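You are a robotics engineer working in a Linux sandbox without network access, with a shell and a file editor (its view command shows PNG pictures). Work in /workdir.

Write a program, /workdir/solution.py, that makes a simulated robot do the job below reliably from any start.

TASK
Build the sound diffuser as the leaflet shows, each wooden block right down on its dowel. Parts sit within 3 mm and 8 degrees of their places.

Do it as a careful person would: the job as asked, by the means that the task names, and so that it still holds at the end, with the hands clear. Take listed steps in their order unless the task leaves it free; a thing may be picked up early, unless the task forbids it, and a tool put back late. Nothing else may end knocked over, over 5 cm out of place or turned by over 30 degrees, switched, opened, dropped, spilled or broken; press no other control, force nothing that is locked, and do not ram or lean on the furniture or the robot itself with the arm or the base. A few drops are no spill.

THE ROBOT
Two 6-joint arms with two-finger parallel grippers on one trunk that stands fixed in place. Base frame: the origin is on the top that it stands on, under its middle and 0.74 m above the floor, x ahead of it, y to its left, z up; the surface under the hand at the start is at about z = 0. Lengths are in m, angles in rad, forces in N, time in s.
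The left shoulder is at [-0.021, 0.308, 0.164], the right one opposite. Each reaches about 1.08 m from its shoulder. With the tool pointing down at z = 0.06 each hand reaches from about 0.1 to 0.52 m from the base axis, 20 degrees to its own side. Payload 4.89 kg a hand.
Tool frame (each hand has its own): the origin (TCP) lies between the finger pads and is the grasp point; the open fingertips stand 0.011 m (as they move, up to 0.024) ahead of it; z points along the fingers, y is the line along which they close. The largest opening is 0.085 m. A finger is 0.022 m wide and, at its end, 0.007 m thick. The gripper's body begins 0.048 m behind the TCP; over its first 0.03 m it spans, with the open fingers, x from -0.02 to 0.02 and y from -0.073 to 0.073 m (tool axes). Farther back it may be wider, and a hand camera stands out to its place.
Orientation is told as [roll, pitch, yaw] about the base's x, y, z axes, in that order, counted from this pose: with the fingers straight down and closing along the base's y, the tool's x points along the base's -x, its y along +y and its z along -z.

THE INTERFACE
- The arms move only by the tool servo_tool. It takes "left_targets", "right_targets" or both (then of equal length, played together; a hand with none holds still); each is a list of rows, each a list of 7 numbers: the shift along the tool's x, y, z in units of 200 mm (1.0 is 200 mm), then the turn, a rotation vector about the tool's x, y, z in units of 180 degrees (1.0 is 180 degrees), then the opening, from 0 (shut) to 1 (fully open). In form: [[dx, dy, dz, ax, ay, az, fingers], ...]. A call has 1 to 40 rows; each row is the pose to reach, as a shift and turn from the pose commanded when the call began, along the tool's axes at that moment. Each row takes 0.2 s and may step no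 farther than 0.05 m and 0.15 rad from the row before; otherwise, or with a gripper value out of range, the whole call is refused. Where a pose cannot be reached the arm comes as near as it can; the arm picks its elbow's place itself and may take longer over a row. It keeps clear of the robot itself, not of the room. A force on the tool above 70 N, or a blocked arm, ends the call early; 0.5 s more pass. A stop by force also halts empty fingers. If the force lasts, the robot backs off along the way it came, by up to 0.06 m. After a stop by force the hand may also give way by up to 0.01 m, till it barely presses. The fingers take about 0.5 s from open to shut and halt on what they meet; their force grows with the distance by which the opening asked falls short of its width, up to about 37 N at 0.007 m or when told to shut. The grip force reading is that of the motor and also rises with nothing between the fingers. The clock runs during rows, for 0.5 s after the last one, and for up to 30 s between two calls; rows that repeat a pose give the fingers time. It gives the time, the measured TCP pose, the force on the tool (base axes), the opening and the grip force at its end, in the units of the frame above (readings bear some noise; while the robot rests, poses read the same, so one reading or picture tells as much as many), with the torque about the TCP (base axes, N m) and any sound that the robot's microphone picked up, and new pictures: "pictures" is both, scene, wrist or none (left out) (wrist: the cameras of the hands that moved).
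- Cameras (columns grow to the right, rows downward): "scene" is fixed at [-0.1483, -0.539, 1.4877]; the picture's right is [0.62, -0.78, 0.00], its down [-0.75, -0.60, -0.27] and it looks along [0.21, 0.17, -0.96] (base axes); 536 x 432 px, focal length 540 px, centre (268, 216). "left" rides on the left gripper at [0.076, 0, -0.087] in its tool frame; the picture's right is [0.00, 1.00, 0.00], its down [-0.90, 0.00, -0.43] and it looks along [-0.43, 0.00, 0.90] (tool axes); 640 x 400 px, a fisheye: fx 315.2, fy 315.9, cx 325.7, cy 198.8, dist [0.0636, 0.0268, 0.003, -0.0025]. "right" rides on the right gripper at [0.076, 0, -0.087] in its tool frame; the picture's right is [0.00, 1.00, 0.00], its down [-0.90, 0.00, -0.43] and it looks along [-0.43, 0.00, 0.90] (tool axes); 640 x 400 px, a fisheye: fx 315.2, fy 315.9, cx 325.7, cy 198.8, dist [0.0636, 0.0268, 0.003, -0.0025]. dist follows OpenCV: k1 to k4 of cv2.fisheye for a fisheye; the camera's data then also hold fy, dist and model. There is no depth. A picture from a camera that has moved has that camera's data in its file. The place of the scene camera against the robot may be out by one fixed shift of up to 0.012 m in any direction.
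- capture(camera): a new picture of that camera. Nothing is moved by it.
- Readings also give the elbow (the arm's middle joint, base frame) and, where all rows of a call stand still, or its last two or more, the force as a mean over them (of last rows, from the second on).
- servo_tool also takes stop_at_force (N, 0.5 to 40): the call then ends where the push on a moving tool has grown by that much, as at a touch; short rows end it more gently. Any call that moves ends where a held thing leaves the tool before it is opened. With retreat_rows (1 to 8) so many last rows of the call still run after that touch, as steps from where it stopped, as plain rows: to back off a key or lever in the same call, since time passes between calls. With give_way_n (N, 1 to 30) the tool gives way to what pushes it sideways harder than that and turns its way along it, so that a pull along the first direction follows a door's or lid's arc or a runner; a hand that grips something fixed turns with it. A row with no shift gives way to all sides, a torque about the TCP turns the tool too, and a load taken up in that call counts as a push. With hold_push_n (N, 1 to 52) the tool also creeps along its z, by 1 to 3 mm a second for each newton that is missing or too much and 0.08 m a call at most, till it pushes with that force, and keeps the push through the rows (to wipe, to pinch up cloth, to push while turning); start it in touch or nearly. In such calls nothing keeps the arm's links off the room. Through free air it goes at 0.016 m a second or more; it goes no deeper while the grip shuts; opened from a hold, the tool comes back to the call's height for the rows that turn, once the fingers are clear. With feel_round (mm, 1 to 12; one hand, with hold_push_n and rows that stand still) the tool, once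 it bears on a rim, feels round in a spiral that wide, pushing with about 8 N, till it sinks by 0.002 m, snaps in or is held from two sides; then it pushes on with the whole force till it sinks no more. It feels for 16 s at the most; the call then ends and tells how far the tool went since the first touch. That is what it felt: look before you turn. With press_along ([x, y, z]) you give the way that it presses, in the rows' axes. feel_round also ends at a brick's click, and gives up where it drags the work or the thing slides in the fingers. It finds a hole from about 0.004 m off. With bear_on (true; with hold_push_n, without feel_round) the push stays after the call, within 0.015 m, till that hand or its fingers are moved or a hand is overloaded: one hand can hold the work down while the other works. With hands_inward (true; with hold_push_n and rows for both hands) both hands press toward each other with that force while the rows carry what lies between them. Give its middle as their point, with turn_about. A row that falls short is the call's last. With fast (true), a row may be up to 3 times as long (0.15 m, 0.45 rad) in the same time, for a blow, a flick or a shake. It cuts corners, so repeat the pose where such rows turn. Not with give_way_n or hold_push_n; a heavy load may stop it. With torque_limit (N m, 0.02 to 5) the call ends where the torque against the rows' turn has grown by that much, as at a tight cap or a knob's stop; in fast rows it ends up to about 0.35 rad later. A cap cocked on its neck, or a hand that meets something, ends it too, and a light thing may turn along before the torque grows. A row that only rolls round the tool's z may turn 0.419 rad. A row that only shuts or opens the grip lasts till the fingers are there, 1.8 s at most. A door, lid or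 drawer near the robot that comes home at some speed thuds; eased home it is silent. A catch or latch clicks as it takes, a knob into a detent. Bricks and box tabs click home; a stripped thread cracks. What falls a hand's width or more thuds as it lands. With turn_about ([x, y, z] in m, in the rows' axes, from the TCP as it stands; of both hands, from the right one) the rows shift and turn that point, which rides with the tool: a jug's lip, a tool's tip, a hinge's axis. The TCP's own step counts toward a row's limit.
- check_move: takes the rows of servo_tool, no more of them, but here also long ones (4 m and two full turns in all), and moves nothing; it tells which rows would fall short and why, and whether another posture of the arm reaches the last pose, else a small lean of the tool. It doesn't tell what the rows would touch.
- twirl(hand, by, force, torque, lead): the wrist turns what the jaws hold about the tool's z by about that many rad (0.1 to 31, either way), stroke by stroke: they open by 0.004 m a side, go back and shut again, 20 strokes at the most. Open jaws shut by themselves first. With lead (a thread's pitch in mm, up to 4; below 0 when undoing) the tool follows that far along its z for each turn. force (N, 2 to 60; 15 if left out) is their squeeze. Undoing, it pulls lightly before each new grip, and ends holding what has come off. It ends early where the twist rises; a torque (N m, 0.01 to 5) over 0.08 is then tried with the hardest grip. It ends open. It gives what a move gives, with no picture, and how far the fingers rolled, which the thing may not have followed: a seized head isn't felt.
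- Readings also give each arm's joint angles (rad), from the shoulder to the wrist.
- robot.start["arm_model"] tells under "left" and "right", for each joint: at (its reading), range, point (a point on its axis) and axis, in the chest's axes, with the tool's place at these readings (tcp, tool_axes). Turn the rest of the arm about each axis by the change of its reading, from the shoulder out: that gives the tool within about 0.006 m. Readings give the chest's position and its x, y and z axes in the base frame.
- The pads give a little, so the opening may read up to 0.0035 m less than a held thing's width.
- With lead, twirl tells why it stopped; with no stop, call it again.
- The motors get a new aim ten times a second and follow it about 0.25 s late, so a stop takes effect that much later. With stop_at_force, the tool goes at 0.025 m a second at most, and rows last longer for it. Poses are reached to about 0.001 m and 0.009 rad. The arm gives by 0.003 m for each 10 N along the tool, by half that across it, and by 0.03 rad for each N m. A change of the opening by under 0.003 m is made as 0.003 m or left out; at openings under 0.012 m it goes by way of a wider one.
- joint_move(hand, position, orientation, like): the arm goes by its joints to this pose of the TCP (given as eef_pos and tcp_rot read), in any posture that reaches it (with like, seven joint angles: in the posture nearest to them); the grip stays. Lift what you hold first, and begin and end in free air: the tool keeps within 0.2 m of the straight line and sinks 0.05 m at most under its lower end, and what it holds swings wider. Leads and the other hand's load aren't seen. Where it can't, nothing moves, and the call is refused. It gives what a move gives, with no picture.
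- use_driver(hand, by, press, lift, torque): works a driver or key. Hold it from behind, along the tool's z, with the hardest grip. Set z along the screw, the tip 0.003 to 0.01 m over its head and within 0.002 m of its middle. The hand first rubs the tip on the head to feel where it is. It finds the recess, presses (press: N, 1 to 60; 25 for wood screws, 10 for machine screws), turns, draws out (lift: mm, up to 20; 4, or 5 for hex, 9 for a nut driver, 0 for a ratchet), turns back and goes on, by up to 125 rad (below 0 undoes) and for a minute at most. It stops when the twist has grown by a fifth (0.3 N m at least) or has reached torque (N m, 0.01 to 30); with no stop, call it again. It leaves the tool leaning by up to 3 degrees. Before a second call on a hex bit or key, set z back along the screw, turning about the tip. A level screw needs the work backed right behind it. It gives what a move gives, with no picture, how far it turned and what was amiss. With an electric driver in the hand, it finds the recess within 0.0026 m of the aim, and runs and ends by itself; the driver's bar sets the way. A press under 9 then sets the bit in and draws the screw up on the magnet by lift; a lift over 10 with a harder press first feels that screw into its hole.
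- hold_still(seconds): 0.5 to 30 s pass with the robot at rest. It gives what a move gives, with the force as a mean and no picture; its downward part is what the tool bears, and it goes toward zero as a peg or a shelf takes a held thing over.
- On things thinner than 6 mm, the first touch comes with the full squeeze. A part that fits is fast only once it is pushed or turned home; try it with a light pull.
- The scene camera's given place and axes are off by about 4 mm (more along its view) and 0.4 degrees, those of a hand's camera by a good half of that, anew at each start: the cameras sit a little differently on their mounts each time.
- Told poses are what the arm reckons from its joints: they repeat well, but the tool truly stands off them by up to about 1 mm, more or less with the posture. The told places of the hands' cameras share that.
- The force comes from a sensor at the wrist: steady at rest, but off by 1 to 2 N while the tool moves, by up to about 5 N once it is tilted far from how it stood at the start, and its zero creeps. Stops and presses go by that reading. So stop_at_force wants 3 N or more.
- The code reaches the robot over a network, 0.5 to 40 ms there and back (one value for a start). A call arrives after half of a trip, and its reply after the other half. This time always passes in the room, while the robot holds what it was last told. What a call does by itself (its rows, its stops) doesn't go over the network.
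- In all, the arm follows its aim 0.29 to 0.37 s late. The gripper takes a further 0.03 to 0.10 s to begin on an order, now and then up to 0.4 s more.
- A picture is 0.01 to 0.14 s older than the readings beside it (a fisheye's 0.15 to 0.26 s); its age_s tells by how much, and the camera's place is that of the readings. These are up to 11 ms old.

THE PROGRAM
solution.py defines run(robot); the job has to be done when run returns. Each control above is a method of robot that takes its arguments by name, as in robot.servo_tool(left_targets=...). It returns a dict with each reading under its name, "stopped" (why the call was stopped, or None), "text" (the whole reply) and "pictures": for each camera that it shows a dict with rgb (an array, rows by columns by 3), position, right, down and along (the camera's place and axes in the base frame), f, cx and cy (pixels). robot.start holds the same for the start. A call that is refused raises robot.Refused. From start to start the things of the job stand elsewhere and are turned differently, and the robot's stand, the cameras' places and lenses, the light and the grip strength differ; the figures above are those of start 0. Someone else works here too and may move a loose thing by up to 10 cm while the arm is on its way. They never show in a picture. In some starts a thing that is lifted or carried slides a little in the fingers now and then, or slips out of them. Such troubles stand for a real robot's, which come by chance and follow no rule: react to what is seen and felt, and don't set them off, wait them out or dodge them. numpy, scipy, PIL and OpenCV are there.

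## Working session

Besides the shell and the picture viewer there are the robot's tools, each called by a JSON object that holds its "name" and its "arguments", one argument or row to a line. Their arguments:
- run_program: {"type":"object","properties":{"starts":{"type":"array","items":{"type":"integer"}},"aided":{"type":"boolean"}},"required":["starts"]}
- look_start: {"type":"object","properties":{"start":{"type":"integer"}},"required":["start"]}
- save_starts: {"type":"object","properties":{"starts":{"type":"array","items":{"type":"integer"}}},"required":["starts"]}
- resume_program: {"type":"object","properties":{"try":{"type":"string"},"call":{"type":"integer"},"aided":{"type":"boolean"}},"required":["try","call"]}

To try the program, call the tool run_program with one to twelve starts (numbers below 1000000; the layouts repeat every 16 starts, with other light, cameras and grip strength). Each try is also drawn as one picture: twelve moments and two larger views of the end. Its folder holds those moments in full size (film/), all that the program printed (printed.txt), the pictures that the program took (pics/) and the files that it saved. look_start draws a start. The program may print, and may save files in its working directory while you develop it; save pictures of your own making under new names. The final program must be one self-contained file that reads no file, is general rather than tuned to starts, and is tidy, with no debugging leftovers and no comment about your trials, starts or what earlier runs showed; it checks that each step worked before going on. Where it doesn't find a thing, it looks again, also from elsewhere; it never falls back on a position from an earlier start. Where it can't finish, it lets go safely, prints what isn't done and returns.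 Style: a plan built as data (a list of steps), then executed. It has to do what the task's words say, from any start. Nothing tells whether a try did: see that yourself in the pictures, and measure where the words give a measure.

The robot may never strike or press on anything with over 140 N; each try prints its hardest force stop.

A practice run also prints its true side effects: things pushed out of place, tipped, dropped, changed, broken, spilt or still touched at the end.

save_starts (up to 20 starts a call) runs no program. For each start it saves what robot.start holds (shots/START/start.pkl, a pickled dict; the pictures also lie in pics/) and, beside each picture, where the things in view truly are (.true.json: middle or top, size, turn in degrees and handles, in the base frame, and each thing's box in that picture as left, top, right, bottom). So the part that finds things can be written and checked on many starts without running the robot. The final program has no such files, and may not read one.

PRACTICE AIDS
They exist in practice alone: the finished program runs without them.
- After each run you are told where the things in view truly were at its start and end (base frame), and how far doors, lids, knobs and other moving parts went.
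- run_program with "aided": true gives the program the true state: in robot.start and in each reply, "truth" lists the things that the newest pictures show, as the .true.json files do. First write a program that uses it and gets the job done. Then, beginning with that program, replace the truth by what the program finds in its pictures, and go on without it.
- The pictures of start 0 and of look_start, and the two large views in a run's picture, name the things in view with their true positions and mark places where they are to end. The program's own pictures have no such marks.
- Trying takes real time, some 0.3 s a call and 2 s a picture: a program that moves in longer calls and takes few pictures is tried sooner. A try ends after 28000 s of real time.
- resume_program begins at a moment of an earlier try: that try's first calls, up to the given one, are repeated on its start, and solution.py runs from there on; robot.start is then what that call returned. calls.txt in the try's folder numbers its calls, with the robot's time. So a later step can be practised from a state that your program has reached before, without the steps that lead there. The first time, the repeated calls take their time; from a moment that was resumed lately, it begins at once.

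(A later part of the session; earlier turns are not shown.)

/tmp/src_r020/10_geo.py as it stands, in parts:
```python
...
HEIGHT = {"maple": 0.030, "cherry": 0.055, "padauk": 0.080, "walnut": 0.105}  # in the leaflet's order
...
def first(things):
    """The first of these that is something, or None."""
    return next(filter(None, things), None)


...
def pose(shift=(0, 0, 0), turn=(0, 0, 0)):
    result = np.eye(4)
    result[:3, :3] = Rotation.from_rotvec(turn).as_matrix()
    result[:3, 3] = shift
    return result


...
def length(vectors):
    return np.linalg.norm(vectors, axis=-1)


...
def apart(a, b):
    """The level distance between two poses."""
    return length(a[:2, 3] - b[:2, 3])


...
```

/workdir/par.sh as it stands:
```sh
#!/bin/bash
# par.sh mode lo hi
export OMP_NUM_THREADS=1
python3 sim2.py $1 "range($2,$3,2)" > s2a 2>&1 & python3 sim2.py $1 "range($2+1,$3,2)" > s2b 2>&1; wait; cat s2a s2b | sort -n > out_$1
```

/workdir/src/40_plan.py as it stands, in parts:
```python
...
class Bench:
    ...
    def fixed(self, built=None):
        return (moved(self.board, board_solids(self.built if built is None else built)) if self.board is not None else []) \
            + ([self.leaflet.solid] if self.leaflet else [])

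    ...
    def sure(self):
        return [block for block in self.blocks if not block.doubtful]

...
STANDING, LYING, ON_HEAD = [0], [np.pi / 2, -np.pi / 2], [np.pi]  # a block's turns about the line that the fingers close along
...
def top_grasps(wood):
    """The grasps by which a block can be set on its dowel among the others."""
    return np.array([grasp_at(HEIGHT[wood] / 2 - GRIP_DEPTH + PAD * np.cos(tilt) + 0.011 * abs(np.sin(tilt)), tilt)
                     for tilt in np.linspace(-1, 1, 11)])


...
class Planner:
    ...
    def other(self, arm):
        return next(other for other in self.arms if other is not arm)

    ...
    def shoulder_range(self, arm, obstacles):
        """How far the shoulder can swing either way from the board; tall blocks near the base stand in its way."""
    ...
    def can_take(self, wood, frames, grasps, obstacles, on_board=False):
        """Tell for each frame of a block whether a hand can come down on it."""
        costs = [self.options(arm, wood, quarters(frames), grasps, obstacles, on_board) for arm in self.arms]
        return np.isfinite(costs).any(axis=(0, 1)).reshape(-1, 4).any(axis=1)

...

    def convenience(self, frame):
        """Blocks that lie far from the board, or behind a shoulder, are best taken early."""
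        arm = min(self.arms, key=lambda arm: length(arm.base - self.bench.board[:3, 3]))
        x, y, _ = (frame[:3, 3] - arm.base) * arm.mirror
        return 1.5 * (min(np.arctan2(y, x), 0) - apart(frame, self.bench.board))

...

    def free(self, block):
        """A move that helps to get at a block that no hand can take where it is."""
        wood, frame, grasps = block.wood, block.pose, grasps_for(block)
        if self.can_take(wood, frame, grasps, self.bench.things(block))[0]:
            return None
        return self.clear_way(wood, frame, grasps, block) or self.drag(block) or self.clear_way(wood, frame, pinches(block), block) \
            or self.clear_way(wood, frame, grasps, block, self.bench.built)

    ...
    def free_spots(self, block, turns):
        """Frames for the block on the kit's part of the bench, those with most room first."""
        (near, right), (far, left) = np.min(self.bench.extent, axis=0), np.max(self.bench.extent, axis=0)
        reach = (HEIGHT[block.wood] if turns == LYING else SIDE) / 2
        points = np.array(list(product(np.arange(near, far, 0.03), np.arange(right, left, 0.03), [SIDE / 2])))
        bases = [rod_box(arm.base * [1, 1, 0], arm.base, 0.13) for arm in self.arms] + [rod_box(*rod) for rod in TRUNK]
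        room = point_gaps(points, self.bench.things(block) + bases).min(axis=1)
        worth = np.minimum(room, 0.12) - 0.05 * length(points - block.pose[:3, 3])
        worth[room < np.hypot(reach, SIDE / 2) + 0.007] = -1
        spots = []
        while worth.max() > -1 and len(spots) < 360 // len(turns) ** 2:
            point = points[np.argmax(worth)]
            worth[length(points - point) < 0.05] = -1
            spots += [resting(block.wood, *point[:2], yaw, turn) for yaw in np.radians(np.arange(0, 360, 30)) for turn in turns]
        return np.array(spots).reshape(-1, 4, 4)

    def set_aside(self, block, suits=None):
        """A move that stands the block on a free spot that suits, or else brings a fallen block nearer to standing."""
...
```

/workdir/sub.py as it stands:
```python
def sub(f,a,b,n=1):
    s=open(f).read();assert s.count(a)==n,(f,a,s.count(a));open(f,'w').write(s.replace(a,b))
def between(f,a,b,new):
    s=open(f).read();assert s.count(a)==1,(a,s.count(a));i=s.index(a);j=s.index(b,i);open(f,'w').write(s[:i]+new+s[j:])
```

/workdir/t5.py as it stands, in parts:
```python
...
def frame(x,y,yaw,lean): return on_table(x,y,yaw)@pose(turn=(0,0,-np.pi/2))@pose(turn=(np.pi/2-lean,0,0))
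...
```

```bash
cd /workdir; pgrep -af sim2.py; tail -n 2 s2a s2b | cut -c1-200; top -bn1 | head -12
```

```text
==> s2a <==
96 L0 ok (w@ 0.37 -0.27 0.110 z0.00) UNBUILD w> w> w w t 35
98 L2 ok (c@ 0.26 -0.21 0.053 z0.35) c> c t 6

==> s2b <==
97 L1 ok (m@ 0.28 -0.06 0.040 z-0.87) m>~ m> m t 10
99 L3 BAD (w@ 0.23 -0.27 0.025 z0.00) FAIL walnut (0, 1)
top - 07:01:20 up  5:50,  0 users,  load average: 2.33, 2.16, 1.87
Tasks: 86 total, 3 running, 83 sleep, 0 d-sleep, 0 stopped, 0 zombie
%Cpu(s): 95.1 us,  4.9 sy,  0.0 ni,  0.0 id,  0.0 wa,  0.0 hi,  0.0 si,  0.0 st 
MiB Mem :   3984.7 total,   3356.5 free,    562.2 used,    308.5 buff/cache     
MiB Swap:      0.0 total,      0.0 free,      0.0 used.   3422.5 avail Mem 

  PID USER      PR  NI    VIRT    RES    SHR S  %CPU  %MEM     TIME+ COMMAND
 4418 agent     20   0  459624 136492  54928 R  99.1   3.3  20:04.33 python3.13
 4419 agent     20   0  468240 145320  55112 R  99.1   3.6  20:09.70 python3.13
 1224 root      20   0    5544   1060    944 S   5.0   0.0   0:03.61 memfd:sea+
    1 root      10 -10   65412  13336   9916 S   0.0   0.3   1:31.01 process_a+
    2 root      20   0       0      0      0 S   0.0   0.0   0:00.00 kthreadd
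```

```bash
cd /workdir; pkill -f sim2.py; sleep 1; python3 - <<'E'
from sub import *
f='src/40_plan.py'
between(f,"    def convenience(self, frame):","    def free(self, block):",'''    def bearings(self, places):
        """The arm nearest to the board, and the angles at which these places lie from its base."""
        arm = min(self.arms, key=lambda arm: length(arm.base - self.bench.board[:3, 3]))
        x, y, _ = ((places - arm.base) * arm.mirror).T
        return arm, np.arctan2(y, x)

    def convenience(self, frame):
        """Blocks that lie far from the board, or behind a shoulder, are best taken early."""
        return 1.5 * (min(self.bearings(frame[:3, 3])[1], 0) - apart(frame, self.bench.board))

    def cut_off(self, places, built):
        """Tell for each place whether the blocks on these cells leave both arms little room to get there."""
        arm, bearings = self.bearings(places)
        return (bearings < self.shoulder_range(arm, self.bench.fixed(built))[0] + 0.65) & (length(places - self.other(arm).base) > 0.8)

    def rescue(self, move):
        """Set aside a block that would be hard to get at after this move."""
        bench = self.bench

        def handy(block, frame, built):
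            return not self.cut_off(frame[:3, 3], built) and self.can_take(block.wood, frame, top_grasps(block.wood), bench.fixed(built))[0]

        return first(self.set_aside(block, lambda spot: handy(block, spot, bench.leaflet.pattern))
                     for block in bench.sure() if block is not move.block and block.standing
                     and not handy(block, block.pose, {**bench.built, move.cell: move.block.wood}))

''')
sub(f,'''        worth = np.minimum(room, 0.12) - 0.05 * length(points - block.pose[:3, 3])
''','''        by_then = {cell: wood for cell, wood in self.bench.leaflet.pattern.items() if HEIGHT[wood] <= HEIGHT[block.wood]}
        worth = np.minimum(room, 0.12) - 0.05 * length(points - block.pose[:3, 3]) - 0.2 * self.cut_off(points, by_then)
''')
sub(f,"len(spots) < 360 // len(turns) ** 2:","len(spots) < (200 if turns == LYING else 360):")
E
timeout 578 ./par.sh nominal 0 16; cat s2a s2b | sort -n | cut -c1-200
```

```text
0 L0 ok  m m m m m c c c c c p p p p p w w w w w t 54
1 L1 ok  m m m m c/> m> m c c c c cL pL p p p p w w w w w t 84
2 L2 ok  m m m p> m p/> p> m c c/ c c c p p w> w> p p w> p w w w w w t 94
3 L3 ok  m m m m/ DRAGm8 m c c c c c p/ p p w> w> w> p p> p w w w w w t 74
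4 L4 ok  m m m m mL c c c c c p p p/ p p w w w w w t 63
5 L5 ok  m m m m m c c/ c c c p p p w> p w> w> p w w w w w t 64
6 L6 ok  m m m mL m c c c c c/ p p p p p w w w w w t 73
7 L7 ok  m m m m m c c c/ c c p p p p p w w w w w t 65
8 L8 ok  m m m m m c c c c c p p p p w> w> w> p w w w w w t 65
9 L9 ok  m/ m mL mL m> m c c c c c p p p p p w w w w w t 66
10 L10 ok  m m m c> m m c c c c c> c p p p p p> w> w> w> p w w w w w t 80
11 L11 ok  m m m m c> p> m c c c c c p p p p w> w> w> p w w w w w t 81
12 L12 ok  m m m m/ p> m> m c c/ c c c p> w> w> w> p p p p p w w w w w t 105
13 L13 ok  m m m m m c c c c c p p p p w> w> w> p w w w w w t 65
15 L15 ok  m m m m m c c c c c p p p p w> w> w> p w w w w w t 72
```

```bash
cd /workdir; pgrep -af sim2.py; wc -l src/*.py; tail -5 /tmp/bash_jobs.1000/7d29003e9dd1/stdout; tail -5 /tmp/bash_jobs.1000/7d29003e9dd1/stderr
```

```text
   182 src/10_geo.py
   218 src/20_arm.py
   173 src/30_see.py
   118 src/35_board.py
   144 src/38_blocks.py
   106 src/39_fallen.py
   514 src/40_plan.py
   461 src/50_job.py
    62 src/arm0.py
    66 src/dbg.py
    30 src/e1.py
    44 src/e2.py
    54 src/e3.py
    28 src/e4.py
    20 src/e5.py
    29 src/e6.py
    35 src/e7.py
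    19 src/e8.py
    11 src/e9.py
  2314 total
67 L3 BAD (w@ 0.25 -0.53 0.050 z0.48) w> UNBUILD p> UNBUILD p> p UNBUILD p> p UNBUILD p> p UNBUILD p> p UNBUILD p> p UNBUILD p> p UNBUILD p> p UNBUILD p> p UNBUILD p> p UNBUILD p> p UNBUILD p> p UNBUI
75 L11 BAD (p@ 0.28 -0.41 0.063 z-0.35) FAIL padauk (1, 0)
85 L5 BAD (p@ 0.17 -0.38 0.040 z1.00) UNBUILD c> FAIL cherry (3, 3)
93 L13 BAD (w@ 0.19 -0.42 0.027 z-0.00) FAIL walnut (3, 0)
99 L3 BAD (w@ 0.23 -0.27 0.025 z0.00) FAIL walnut (0, 1)
Terminated                 python3 sim2.py $1 "range($2+1,$3,2)" > s2b 2>&1
```

```bash
cd /workdir; cat src/40_plan.py
```

```text
# ------------------------------------------------------------------ what is known of the bench

KIT_TOP = FLOOR + max(HEIGHT.values())
BENCH_TOP = box(np.eye(4), (-1, -2, -1), (2, 2, 0))
PROOF = 0.4  # enough to tell which end has the hole
ROOM_TOP = 0.3  # no thing on the bench is taken to be higher


def slab(top, near=-1.0, right=-2.0, left=2.0):
    return box(np.eye(4), (near, right, -0.5), (2, left, top))


class Bench:
    """The board, the leaflet and the blocks, as last seen."""

    def __init__(self):
        self.board = self.leaflet = None
        self.built = {}  # wood by cell
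        self.blocks = []
        self.extent = []  # the places where the kit's things have been seen
        self.unsettled = False  # a block has fallen and not been looked for yet

    def fixed(self, built=None):
        return (moved(self.board, board_solids(self.built if built is None else built)) if self.board is not None else []) \
            + ([self.leaflet.solid] if self.leaflet else [])

    def things(self, but=None):
        return self.fixed({cell: wood for cell, wood in self.built.items() if not but or cell != but.cell}) \
            + [block.solid for block in self.blocks if block is not but]

    def sure(self):
        return [block for block in self.blocks if not block.doubtful]

    def known(self, but=None):
        return self.fixed() + [block.solid for block in self.sure() if block is not but]

    def neighbours(self, cell):
        return [other for other in self.built if length(np.subtract(other, cell)) < 1.5]

    def beside(self, margin, top):
        """The bench to both sides of the kit, where other people's things stand."""
        ys = [y for _, y in self.extent]
        return [slab(top, left=min(ys) - margin), slab(top, right=max(ys) + margin)] if ys else [slab(top)]

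    def unknown(self):
        """Where the hands must not go, for not having been looked at."""
        return self.beside(0.2, ROOM_TOP) + ([] if self.leaflet else [slab(ROOM_TOP, near=0.42)])

    def ceiling(self):
        """Ways through the air keep above this. A block that is missing may lie on top of the others."""
        return slab(KIT_TOP + SIDE * self.unsettled)

    def dowels(self):
        half = np.array([DOWEL_RADIUS, DOWEL_RADIUS, DOWEL_TOP / 2])
        return [Box(self.board @ cell_pose(cell, half[2]), half) for cell in CELLS if cell not in self.built]

    def free_cells(self, wood):
        return [cell for cell in CELLS if self.leaflet.pattern[cell] == wood and cell not in self.built]

    def lacking(self, wood):
        """How many blocks of this wood are neither in place nor in sight."""
        return len(self.free_cells(wood)) - sum(block.wood == wood for block in self.sure())

    def wanted(self, woods):
        return [wood for wood in woods if self.lacking(wood) > 0]

    def add(self, found, views):
        """Take in blocks that these pictures showed, and forget the doubtful ones that they account for."""
        for new in found:
            if self.lacking(new.wood) > 0 or new.standing:
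                self.blocks = [new] + [block for block in self.blocks if not block.doubtful or apart(block.pose, new.pose) > SIDE / 2]
                for view in views:
                    if judge_block(view, new.wood, new.pose, self.known(new), 0.001).merit > 0.5:
                        new.note_ends(view, self.known(new))
        self.blocks = [block for block in self.blocks if not block.doubtful or self.lacking(block.wood) > 0]

    def loosen(self, block):
        """Count a built block as loose again."""
        del self.built[block.cell]
        self.blocks.append(block)
        block.cell, block.proof = None, PROOF

    def lose(self, wood, place):
        """A block fell from this place; it may have knocked any of those round it."""
        for block in self.blocks:
            block.doubtful |= apart(block.pose, place) < 0.2
        self.blocks.append(Block(wood, resting(wood, *place[:2, 3], 0, 0), doubtful=True))
        self.unsettled = True

    def settle(self):
        """The search is over: what it did not confirm is forgotten."""
        self.blocks, self.unsettled = self.sure(), False


# ------------------------------------------------------------------ planning

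GRIP_DEPTH = 0.020  # fingertips stay over a neighbour of the next lower wood
PICK_OPENING, RELEASE_OPENING = 0.058, 0.052
PAD = 0.009  # from the fingertip to the middle of the grip
MOST_LEAN = 1.05
SLANTS = (0, 0.05, -0.05, 0.1, -0.1)
REST = np.array([-2.0, -0.1, 0.9, 0.8, np.pi / 2, -1.0])  # nearly upright, out of the other arm's way
CAMERA, SIGHT = np.array([0.076, 0, -0.087]), unit(np.array([-0.4, 0, 0.92]))  # in the tool's frame
STANDING, LYING, ON_HEAD = [0], [np.pi / 2, -np.pi / 2], [np.pi]  # a block's turns about the line that the fingers close along

# Take the block with this grasp from the frame start to the frame end; cell is None for a place on the bench.
Move = namedtuple("Move", "cost arm block grasp start end cell dragged", defaults=(None, False))


def grasp_at(height, tilt, back=0.0):
    """The tool's pose in the frame of a block that it holds this high, closing along the block's y."""
    return tool_pose((0, 0, height), 0, tilt) @ pose((0, 0, PAD - fingertip(SIDE) - back))


def top_grasps(wood):
    """The grasps by which a block can be set on its dowel among the others."""
    return np.array([grasp_at(HEIGHT[wood] / 2 - GRIP_DEPTH + PAD * np.cos(tilt) + 0.011 * abs(np.sin(tilt)), tilt)
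                     for tilt in np.linspace(-1, 1, 11)])


def hold_depths(wood, grasps):
    """How far inside the block's outline the middle of the grip lies."""
    middles = grasps @ (0, 0, fingertip(SIDE) - PAD, 1)
    return (block_half(wood) - abs(middles[:, :3])).min(axis=1)


def all_grasps(wood):
    """Grasps from all round, at the ends and along the block, deep and shallow."""
    heights = np.linspace(-1, 1, 2 * round(HEIGHT[wood] / SIDE) + 1) * (HEIGHT[wood] / 2 - 0.011)
    tilts = np.linspace(-np.pi, np.pi, 32, endpoint=False)
    grasps = np.array([grasp_at(*values) for values in product(heights, tilts, (0, 0.009, 0.017))])
    fits = tool_gaps(grasps, hand_boxes(SIDE), [Box(np.eye(4), block_half(wood))]) > -0.001
    return grasps[fits & (hold_depths(wood, grasps) > 0.0019)]


def pinches(block):
    """Grasps from any side that pay no heed to the block's faces; they are only good for dragging it."""
    top = block.pose[2, 3] + abs(block.pose[2, :3]) @ block.solid.half
    tcps = [on_table(*block.pose[:2, 3], yaw, top - HEIGHT["maple"] / 2) @ top_grasps("maple")[::2] for yaw in np.radians(range(0, 360, 15))]
    grasps = np.linalg.inv(block.pose) @ np.concatenate(tcps)
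    return grasps[openings(block.wood, grasps) < FULL_OPENING - 0.005]


def openings(wood, grasps):
    """How wide the fingers open for each grasp."""
    return 2 * abs(grasps[..., :3, 1]) @ block_half(wood) + PICK_OPENING - SIDE


def grasps_for(block):
    return top_grasps(block.wood) if block.standing else all_grasps(block.wood)


def quarters(frames):
    """Each frame of a block with the three that only differ by quarter turns about its length."""
    return (frames[..., None, :, :] @ np.array([pose(turn=(0, 0, n * np.pi / 2)) for n in range(4)])).reshape(-1, 4, 4)


def resting(wood, x, y, yaw, turn):
    """The frame of a block that rests on the bench."""
    frame = on_table(x, y, yaw) @ pose(turn=(0, turn, 0))
    return raised(frame, abs(frame[2, :3]) @ block_half(wood))


def lean_costs(tcps):
    """The hand had best point down, and rather lean its camera down than up."""
    leans = np.arccos(np.clip(-tcps[:, 2, 2], -1, 1))
    return np.where((leans < MOST_LEAN) & (abs(tcps[:, 2, 1]) < 0.75), 0.3 * leans + 0.3 * leans ** 2 + 0.3 * np.maximum(tcps[:, 2, 0], 0), np.inf)


def suited(wood, grasps, turns):
    """Tell for each grasp whether it can set the block on a free bench in one of these turns."""
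    tcps = np.concatenate([resting(wood, 0, 0, 0, turn) @ grasps for turn in turns])
    fine = np.isfinite(lean_costs(tcps)) & (tool_gaps(tcps, hand_boxes(PICK_OPENING), [BENCH_TOP]) > 0.004)
    return fine.reshape(len(turns), -1).any(axis=0)


def hover(tcps, slant=0.0):
    """The poses above these at which the hand and its block clear the whole kit.

    The way up keeps between the fingers' faces, and ends so far to the side as the slant says.
    """
    result = raised(tcps, KIT_TOP + 0.02)
    across, rise = tcps[..., :2, 1], np.clip(tcps[..., 2:3, 1], -0.75, 0.75)
    result[..., :2, 3] += slant * across[..., ::-1] * [1, -1] - (KIT_TOP + 0.02) * across * rise / (1 - rise ** 2)
    return result


class Planner:
    """Chooses grasps, places to look from and ways through the air. It moves nothing."""

    def __init__(self, arms, bench):
        self.arms, self.bench = arms, bench
        self.refused = []  # arms and poses that the robot turned down
        self.coming = {}  # the cell that is filled next, with its wood
        self.snags = {arm: [] for arm in arms}  # places that a hand could not pass

    def other(self, arm):
        return next(other for other in self.arms if other is not arm)

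    def other_links(self, arm):
        """The other arm's links, once it is at rest."""
        other = self.other(arm)
        return other.links() if other.resting else other.posture(self.rest_joints(other))[1]

    def shoulder_range(self, arm, obstacles):
        """How far the shoulder can swing either way from the board; tall blocks near the base stand in its way."""
        tall = [solid for solid in obstacles if apart(solid.pose, pose(arm.base)) < 0.25 and solid.half[2] > 0.03]
        if not tall:
            return -np.pi, np.pi
        pans = np.linspace(-np.pi, np.pi, 127)
        free = arm.link_gaps(np.array([(pan, -0.3, *REST[2:]) for pan in pans]), tall) > 0.004
        x, y, _ = (self.bench.board[:3, 3] - arm.base) * arm.mirror
        stretches = ndimage.label(free)[0]
        return pans[stretches == stretches[np.argmax(free & (pans > np.arctan2(y, x) - 0.5))]][[0, -1]]

    def rest_joints(self, arm):
        """The posture to rest in, on the board's side of any block that stands, or is about to, in the shoulder's way."""
        obstacles = self.bench.things() + self.bench.fixed(self.coming)
        return np.append(max(REST[0], self.shoulder_range(arm, obstacles)[0] + 0.15), REST[1:])

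    def change_cost(self, arm):
        return 0.5 * (not self.other(arm).resting) + 3 * (not arm.calibrated)

    def body_costs(self, arm, tcps, obstacles):
        """How awkward each pose is for the arm itself; infinite where it cannot be taken."""
        joints = arm.joints_for(tcps)
        gaps = arm.body_gaps(joints, self.other_links(arm))
        if (gaps > 0).any():
            gaps[gaps > 0] = np.minimum(gaps[gaps > 0], arm.link_gaps(joints[gaps > 0], obstacles) - 0.004)
            low, high = self.shoulder_range(arm, obstacles)
            gaps[(joints[:, 0] < low - 0.1) | (joints[:, 0] > high + 0.1)] = -1
        for side, tcp in self.refused:
            gaps[(side == arm.side) & (abs(tcps - tcp).max(axis=(1, 2)) < 0.02)] = -1
        return np.where(gaps > 0, 25 * np.maximum(0.02 - gaps, 0), np.inf)

    def way_costs(self, arm, wood, tcps, grasps, slant, hand, obstacles):
        """How awkward the way up from each pose is, with the block held in each grasp; infinite where it is barred."""
        rises, worst = hover(tcps, slant) - tcps, np.zeros(len(tcps))
        for share in (1, 0.25, 0.5, 0.75, 0.08) + (0.03,) * bool(slant):
            alive = np.isfinite(worst)
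            poses, solid = tcps[alive] + share * rises[alive], Box(np.eye(4), block_half(wood) - 0.004 * (share < 0.1))
            gaps = tool_gaps(poses @ np.linalg.inv(grasps[alive]), [solid], obstacles if share > 0.05 else self.bench.dowels())
            free = np.minimum(gaps + 0.002, tool_gaps(poses, hand, obstacles)) > 0.006 * bool(slant) * (share > 0.1)
            worst[alive] = np.where(free, np.maximum(worst[alive], self.body_costs(arm, poses, obstacles)), np.inf)
        return worst + 2 * abs(slant)

    def approaches(self, arm, wood, frames, grasps, obstacles, on_board):
        """The cost and the slant of coming down with each grasp (rows) on each frame of a block (columns)."""
        tcps, held = (frames @ grasps[:, None]).reshape(-1, 4, 4), grasps.repeat(len(frames), axis=0)
        hand = hand_boxes(RELEASE_OPENING if on_board else openings(wood, grasps).max(initial=PICK_OPENING))
        costs = lean_costs(tcps) + 30 * np.maximum(0.011 - hold_depths(wood, held), 0)
        alive = np.isfinite(costs)
        gaps = tool_gaps(tcps[alive], hand, obstacles + [BENCH_TOP] + self.bench.unknown() + self.bench.dowels() * (not on_board))
        costs[alive] += np.where(gaps > 0.0025, 30 * np.maximum(0.012 - gaps, 0), np.inf)
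        (strains, ways), slants = np.full((2, len(tcps)), np.inf), np.zeros(len(tcps))
        strains[np.isfinite(costs)] = self.body_costs(arm, tcps[np.isfinite(costs)], obstacles)
        for slant in SLANTS[:1 if on_board else None]:
            poor = np.nonzero(ways > strains + 0.1 + 2 * abs(slant))[0]
            if len(poor):
                tried = self.way_costs(arm, wood, tcps[poor], held[poor], slant, hand, obstacles)
                slants[poor[tried < ways[poor]]], ways[poor] = slant, np.minimum(tried, ways[poor])
        alive = np.isfinite(ways)
        bulk = tool_gaps(tcps[alive], hand[:3], obstacles + [BENCH_TOP])
        strays = tool_gaps(tcps[alive], hand, self.bench.beside(0.07, KIT_TOP))
        costs[alive] += 25 * np.maximum(0.02 - bulk, 0) + np.clip(-30 * strays, 0, 1.5)
        return np.reshape([costs + np.maximum(strains, ways), slants], (2, len(grasps), len(frames)))

    def options(self, *arguments):
        """The costs of the approaches; infinite where there is none."""
        return self.approaches(*arguments)[0]

    def slant(self, move, frame):
        return self.approaches(move.arm, move.block.wood, frame[None], move.grasp[None], self.bench.things(move.block), False)[1, 0, 0]

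    def best_frame(self, move, frames, on_board):
        """The frame for the block that suits the move's arm and grasp best, or None."""
        costs = self.options(move.arm, move.block.wood, frames, move.grasp[None], self.bench.things(move.block), on_board)[0]
        return frames[costs.argmin()] if np.isfinite(costs).any() else None

    def moves(self, block, start, ends, grasps, cell=None):
        """The moves that bring the block from the start to each of the ends, the cheapest first."""
        moves, starts, obstacles = [], quarters(start), self.bench.things(block)
        for arm in self.arms:
            picks = self.options(arm, block.wood, starts, grasps, obstacles, False)
            best = [n for n in np.argsort(picks.min(axis=1))[:16] if np.isfinite(picks[n]).any()]
            if best:
                costs = picks[best].min(axis=1)[:, None] + self.options(arm, block.wood, ends, grasps[best], obstacles, cell is not None)
                moves += [Move(cost + self.change_cost(arm), arm, block, grasps[n], starts[picks[n].argmin()], end, cell)
                          for end, cost, n in zip(ends, costs.min(axis=0), np.take(best, costs.argmin(axis=0))) if np.isfinite(cost)]
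        return sorted(moves, key=lambda move: move.cost)

    def can_take(self, wood, frames, grasps, obstacles, on_board=False):
        """Tell for each frame of a block whether a hand can come down on it."""
        costs = [self.options(arm, wood, quarters(frames), grasps, obstacles, on_board) for arm in self.arms]
        return np.isfinite(costs).any(axis=(0, 1)).reshape(-1, 4).any(axis=1)

    def next_cell(self, wood):
        """The free cell of this wood to fill first: going backward, the one that best bears being last drops out."""
        bench = self.bench
        cells = bench.free_cells(wood)

        def cost_if_last(cell):
            place = bench.board @ seat(cell, wood)
            obstacles = bench.fixed({**bench.built, **{other: wood for other in cells if other != cell}})
            return min(self.options(arm, wood, quarters(place), top_grasps(wood), obstacles, True).min()
                       + 5 * apart(place, pose(arm.base)) for arm in self.arms)

        while len(cells) > 1:
            cells.remove(min(cells, key=cost_if_last))
        return cells[0]

    def next_move(self, wood, cell):
        """The move that fills the cell, or else one that must come before it. Fallen blocks are stood up first."""
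        bench, self.coming = self.bench, {cell: wood}
        for arm in self.arms:
            arm.resting &= arm.joints()[0] > self.rest_joints(arm)[0] - 0.2
        fallen = sorted((block for block in bench.sure() if not block.standing), key=lambda block: -block.pose[2, 3])
        move = first(map(self.set_aside, fallen)) or first(map(self.free, fallen))
        if move:
            return move
        place = bench.board @ seat(cell, wood)
        blocks = [block for block in bench.sure() if block.wood == wood and block.standing]

        def to_place(block, frame):
            return self.moves(block, frame, quarters(place), top_grasps(wood), cell)

        moves = [move for block in blocks for move in to_place(block, block.pose)]
        if moves:
            move = min(moves, key=lambda move: move.cost + self.convenience(move.start))
            return self.rescue(move) or move
        return first(self.set_aside(block, lambda spot: to_place(block, spot)) for block in blocks) \
            or self.clear_way(wood, place, top_grasps(wood)) or first(map(self.free, blocks))

    def bearings(self, places):
        """The arm nearest to the board, and the angles at which these places lie from its base."""
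        arm = min(self.arms, key=lambda arm: length(arm.base - self.bench.board[:3, 3]))
        x, y, _ = ((places - arm.base) * arm.mirror).T
        return arm, np.arctan2(y, x)

    def convenience(self, frame):
        """Blocks that lie far from the board, or behind a shoulder, are best taken early."""
        return 1.5 * (min(self.bearings(frame[:3, 3])[1], 0) - apart(frame, self.bench.board))

    def cut_off(self, places, built):
        """Tell for each place whether the blocks on these cells leave both arms little room to get there."""
        arm, bearings = self.bearings(places)
        return (bearings < self.shoulder_range(arm, self.bench.fixed(built))[0] + 0.65) & (length(places - self.other(arm).base) > 0.8)

    def rescue(self, move):
        """Set aside a block that would be hard to get at after this move."""
        bench = self.bench

        def handy(block, frame, built):
            return not self.cut_off(frame[:3, 3], built) and self.can_take(block.wood, frame, top_grasps(block.wood), bench.fixed(built))[0]

        return first(self.set_aside(block, lambda spot: handy(block, spot, bench.leaflet.pattern))
                     for block in bench.sure() if block is not move.block and block.standing
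                     and not handy(block, block.pose, {**bench.built, move.cell: move.block.wood}))

    def free(self, block):
        """A move that helps to get at a block that no hand can take where it is."""
        wood, frame, grasps = block.wood, block.pose, grasps_for(block)
        if self.can_take(wood, frame, grasps, self.bench.things(block))[0]:
            return None
        return self.clear_way(wood, frame, grasps, block) or self.drag(block) or self.clear_way(wood, frame, pinches(block), block) \
            or self.clear_way(wood, frame, grasps, block, self.bench.built)

    def drag(self, block):
        """A move that drags the block a little way, to where it can be taken."""
        wood, grasps, obstacles = block.wood, pinches(block), self.bench.things(block)
        shifts = [distance * np.array([np.cos(way), np.sin(way), 0]) for distance in (0.05, 0.08) for way in np.radians(range(0, 360, 30))]
        ways = np.array([[pose(share * shift) @ block.pose for share in (0, 0.25, 0.5, 0.75, 1)] for shift in shifts])
        room = tool_gaps(ways[:, 2:].reshape(-1, 4, 4), [Box(np.eye(4), block.solid.half)], obstacles).reshape(len(ways), -1).min(axis=1)
        ways = ways[(room > 0.004) & self.can_take(wood, ways[:, -1], grasps_for(block), obstacles)]
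        moves = []
        for arm, way in product(self.arms, ways):
            costs = self.options(arm, wood, way, grasps, obstacles, False).sum(axis=1)
            if np.isfinite(costs).any():
                moves.append(Move(costs.min() + self.change_cost(arm), arm, block, grasps[costs.argmin()], way[0], way[-1], dragged=True))
        return min(moves, key=lambda move: move.cost, default=None)

    def clear_way(self, wood, frame, grasps, own=None, cells=()):
        """Set aside a block that keeps these grasps from the own one, or from a place on the board.

        Besides the loose blocks, only those on these cells may be moved.
        """
        bench = self.bench
        blocks = [Block(bench.built[cell], bench.board @ seat(cell, bench.built[cell]), cell=cell) for cell in cells] \
            + sorted((block for block in bench.sure() if block is not own), key=lambda block: -apart(block.pose, frame))
        staying, hindrances = bench.fixed({cell: bench.built[cell] for cell in bench.built if cell not in cells}), []
        if not self.can_take(wood, frame, grasps, staying, not own)[0]:
            return None
        for block in blocks:
            if self.can_take(wood, frame, grasps, staying + [block.solid], not own)[0]:
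                staying.append(block.solid)
            else:
                hindrances.insert(0, block)
        return first(self.set_aside(block, lambda spot: self.can_take(wood, frame, grasps, staying + [Box(spot, block.solid.half)], not own)[0]
                                    and apart(spot, frame) > 0.12) for block in hindrances)

    def free_spots(self, block, turns):
        """Frames for the block on the kit's part of the bench, those with most room first."""
        (near, right), (far, left) = np.min(self.bench.extent, axis=0), np.max(self.bench.extent, axis=0)
        reach = (HEIGHT[block.wood] if turns == LYING else SIDE) / 2
        points = np.array(list(product(np.arange(near, far, 0.03), np.arange(right, left, 0.03), [SIDE / 2])))
        bases = [rod_box(arm.base * [1, 1, 0], arm.base, 0.13) for arm in self.arms] + [rod_box(*rod) for rod in TRUNK]
        room = point_gaps(points, self.bench.things(block) + bases).min(axis=1)
        by_then = {cell: wood for cell, wood in self.bench.leaflet.pattern.items() if HEIGHT[wood] <= HEIGHT[block.wood]}
        worth = np.minimum(room, 0.12) - 0.05 * length(points - block.pose[:3, 3]) - 0.2 * self.cut_off(points, by_then)
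        worth[room < np.hypot(reach, SIDE / 2) + 0.007] = -1
        spots = []
        while worth.max() > -1 and len(spots) < (200 if turns == LYING else 360):
            point = points[np.argmax(worth)]
            worth[length(points - point) < 0.05] = -1
            spots += [resting(block.wood, *point[:2], yaw, turn) for yaw in np.radians(np.arange(0, 360, 30)) for turn in turns]
        return np.array(spots).reshape(-1, 4, 4)

    def set_aside(self, block, suits=None):
        """A move that stands the block on a free spot that suits, or else brings a fallen block nearer to standing."""
        wood, grasps = block.wood, grasps_for(block)
        stages = [(STANDING, None)] if block.standing else [(STANDING, None), (LYING, STANDING), (LYING, LYING), (ON_HEAD, LYING)]
        for turns, next_turns in stages:
            moves = self.moves(block, block.pose, self.free_spots(block, turns), grasps[suited(wood, grasps, turns)])
            next_grasps = grasps[suited(wood, grasps, next_turns)] if next_turns else None
            move = first(move for move in moves[:60 if next_turns else None] if (not suits or suits(move.end))
                         and (not next_turns or self.can_take(wood, move.end, next_grasps, self.bench.things(block))[0]))
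            if move:
                return move
        return None

    def put_away(self, move):
        """The move with another end on the bench, for a block that is already in the fingers."""
        for turns in (STANDING, LYING, ON_HEAD):
            spots = self.free_spots(move.block, turns)
            end = self.best_frame(move, spots[length(spots[:, :2, 3] - move.end[:2, 3]) > 0.06], False)
            if end is not None:
                return move._replace(end=end, cell=None)
        return None

    def viewpoints(self, target, distance, earlier, arms, sight):
        """Arms and poses from which to look at the target along the sight, the best first and unlike the earlier ones."""
        bench, choices = self.bench, []
        yaws, tilts, ranges = np.array(list(product(np.radians(np.arange(0, 360, 30)), (0.25, -0.05, 0.55, 0.85, -0.4), (1, 1.35)))).T
        tcps = np.array([tool_pose((0, 0, 0), yaw, tilt) for yaw, tilt in zip(yaws, tilts)])
        sights = tcps[:, :3, :3] @ SIGHT
        eyes = target - distance * ranges[:, None] * sights
        tcps[:, :3, 3] = eyes - tcps[:, :3, :3] @ CAMERA
        patch = level_grid(target, 0.11, target[2], 0.05).reshape(-1, 3)
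        for arm in arms:
            free = tool_gaps(tcps, arm.boxes(), bench.things() + bench.unknown() + [bench.ceiling()]) > 0.02
            costs = self.body_costs(arm, tcps, bench.things()) + self.change_cost(arm) + 2 * (ranges - sights @ sight)
            for n in np.nonzero(free & np.isfinite(costs))[0]:
                joints = arm.joints_for(tcps[n])
                rods = arm.posture(joints)[1][:LINKS] + self.other_links(arm) + TRUNK
                cost = costs[n] + 0.08 * length(joints - arm.joints())
                cost += 3 * hidden(eyes[n], patch, [rod_box(*rod) for rod in rods] + bench.fixed()[2:]).mean()
                cost += sum(np.exp(-(length(view.eye - eyes[n]) / 0.08) ** 2)
                            + 0.5 * np.exp(-length(view.pose[:3, 0] - tcps[n, :3, 1]) ** 2) for view in earlier[-4:])
                choices.append((cost, arm, tcps[n]))
        return [choice[1:] for choice in sorted(choices, key=lambda choice: choice[0])]

    def route(self, arm, goal):
        """The tool poses, one a row, of a way through the air to these joint angles; None if there is none."""
        start, links, things, carried = arm.joints(), self.other(arm).links(), self.bench.things(), arm.boxes()
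        air = things + self.bench.unknown() + [self.bench.ceiling()]

        def gaps(joints):
            tcps = arm.posture(joints)[0]
            return np.array([arm.body_gaps(joints, links) - 0.005, arm.link_gaps(joints, things) - 0.003,
                             tool_gaps(tcps, carried, air) - 0.008,
                             length(tcps[:, None, :3, 3] - np.reshape(self.snags[arm], (-1, 3))).min(axis=1, initial=1) - 0.06]).T

        def postures(way):
            return np.concatenate([swing(arm, a, b) for a, b in zip(way, way[1:])])

        def clear(way):
            return np.isfinite(way).all() and (gaps(postures(way)) > least).all()

        def lifted(joints, by):
            higher = arm.joints_for(raised(arm.posture(joints)[0], by))
            return higher + 2 * np.pi * np.round((joints - higher) / (2 * np.pi))

        def ways():
            rolls = [roll for roll in goal[5] + 2 * np.pi * np.arange(-1, 2) if abs(roll) < 4.8]
            ends = [np.append(goal[:5], roll) for roll in sorted(rolls, key=lambda roll: abs(roll - start[5]))]
            for end in ends:
                yield [start, end]
                yield from ([start, lifted((start + end) / 2, by), end] for by in (0.05, 0.12, 0.22))
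                yield from ([start, lifted(start, by), lifted(end, by), end] for by in (0.06, 0.15, 0.28))
            chance = np.random.default_rng(0)
            vias = np.array([start, *ends])[chance.integers(len(ends) + 1, size=(2, 1500))]
            vias = vias[0] + (vias[1] - vias[0]) * chance.random((1500, 1))
            vias += chance.normal(size=(1500, 6)) * chance.random((1500, 1)) * [0.6, 0.5, 0.6, 0.6, 0.5, 0.8]
            vias = vias[(gaps(vias) > 0).all(axis=1) & (length(arm.joints_for(arm.posture(vias)[0])[:, :5] - vias[:, :5]) < 0.01)]
            yield from joined_trees([[start]], [[end] for end in ends], vias[:300], clear)

        least = np.minimum(gaps(np.array([start, goal])).min(axis=0) - 0.001, 0)
        return next((list(arm.posture(postures(way))[0]) for way in ways() if clear(way)), None)


def joined_trees(outward, inward, vias, clear):
    """Grow two trees of ways through the vias; yield a whole way whenever they meet."""
    for via in vias:
        grown = []
        for tree in (outward, inward):
            nearest = sorted(tree, key=lambda way: length(way[-1] - via) + 0.3 * len(way))[:2]
            way = next((way + [via] for way in nearest if clear([way[-1], via])), None)
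            if way:
                tree.append(way)
                grown.append(way)
        if len(grown) == 2:
            yield grown[0] + grown[1][-2::-1]
```

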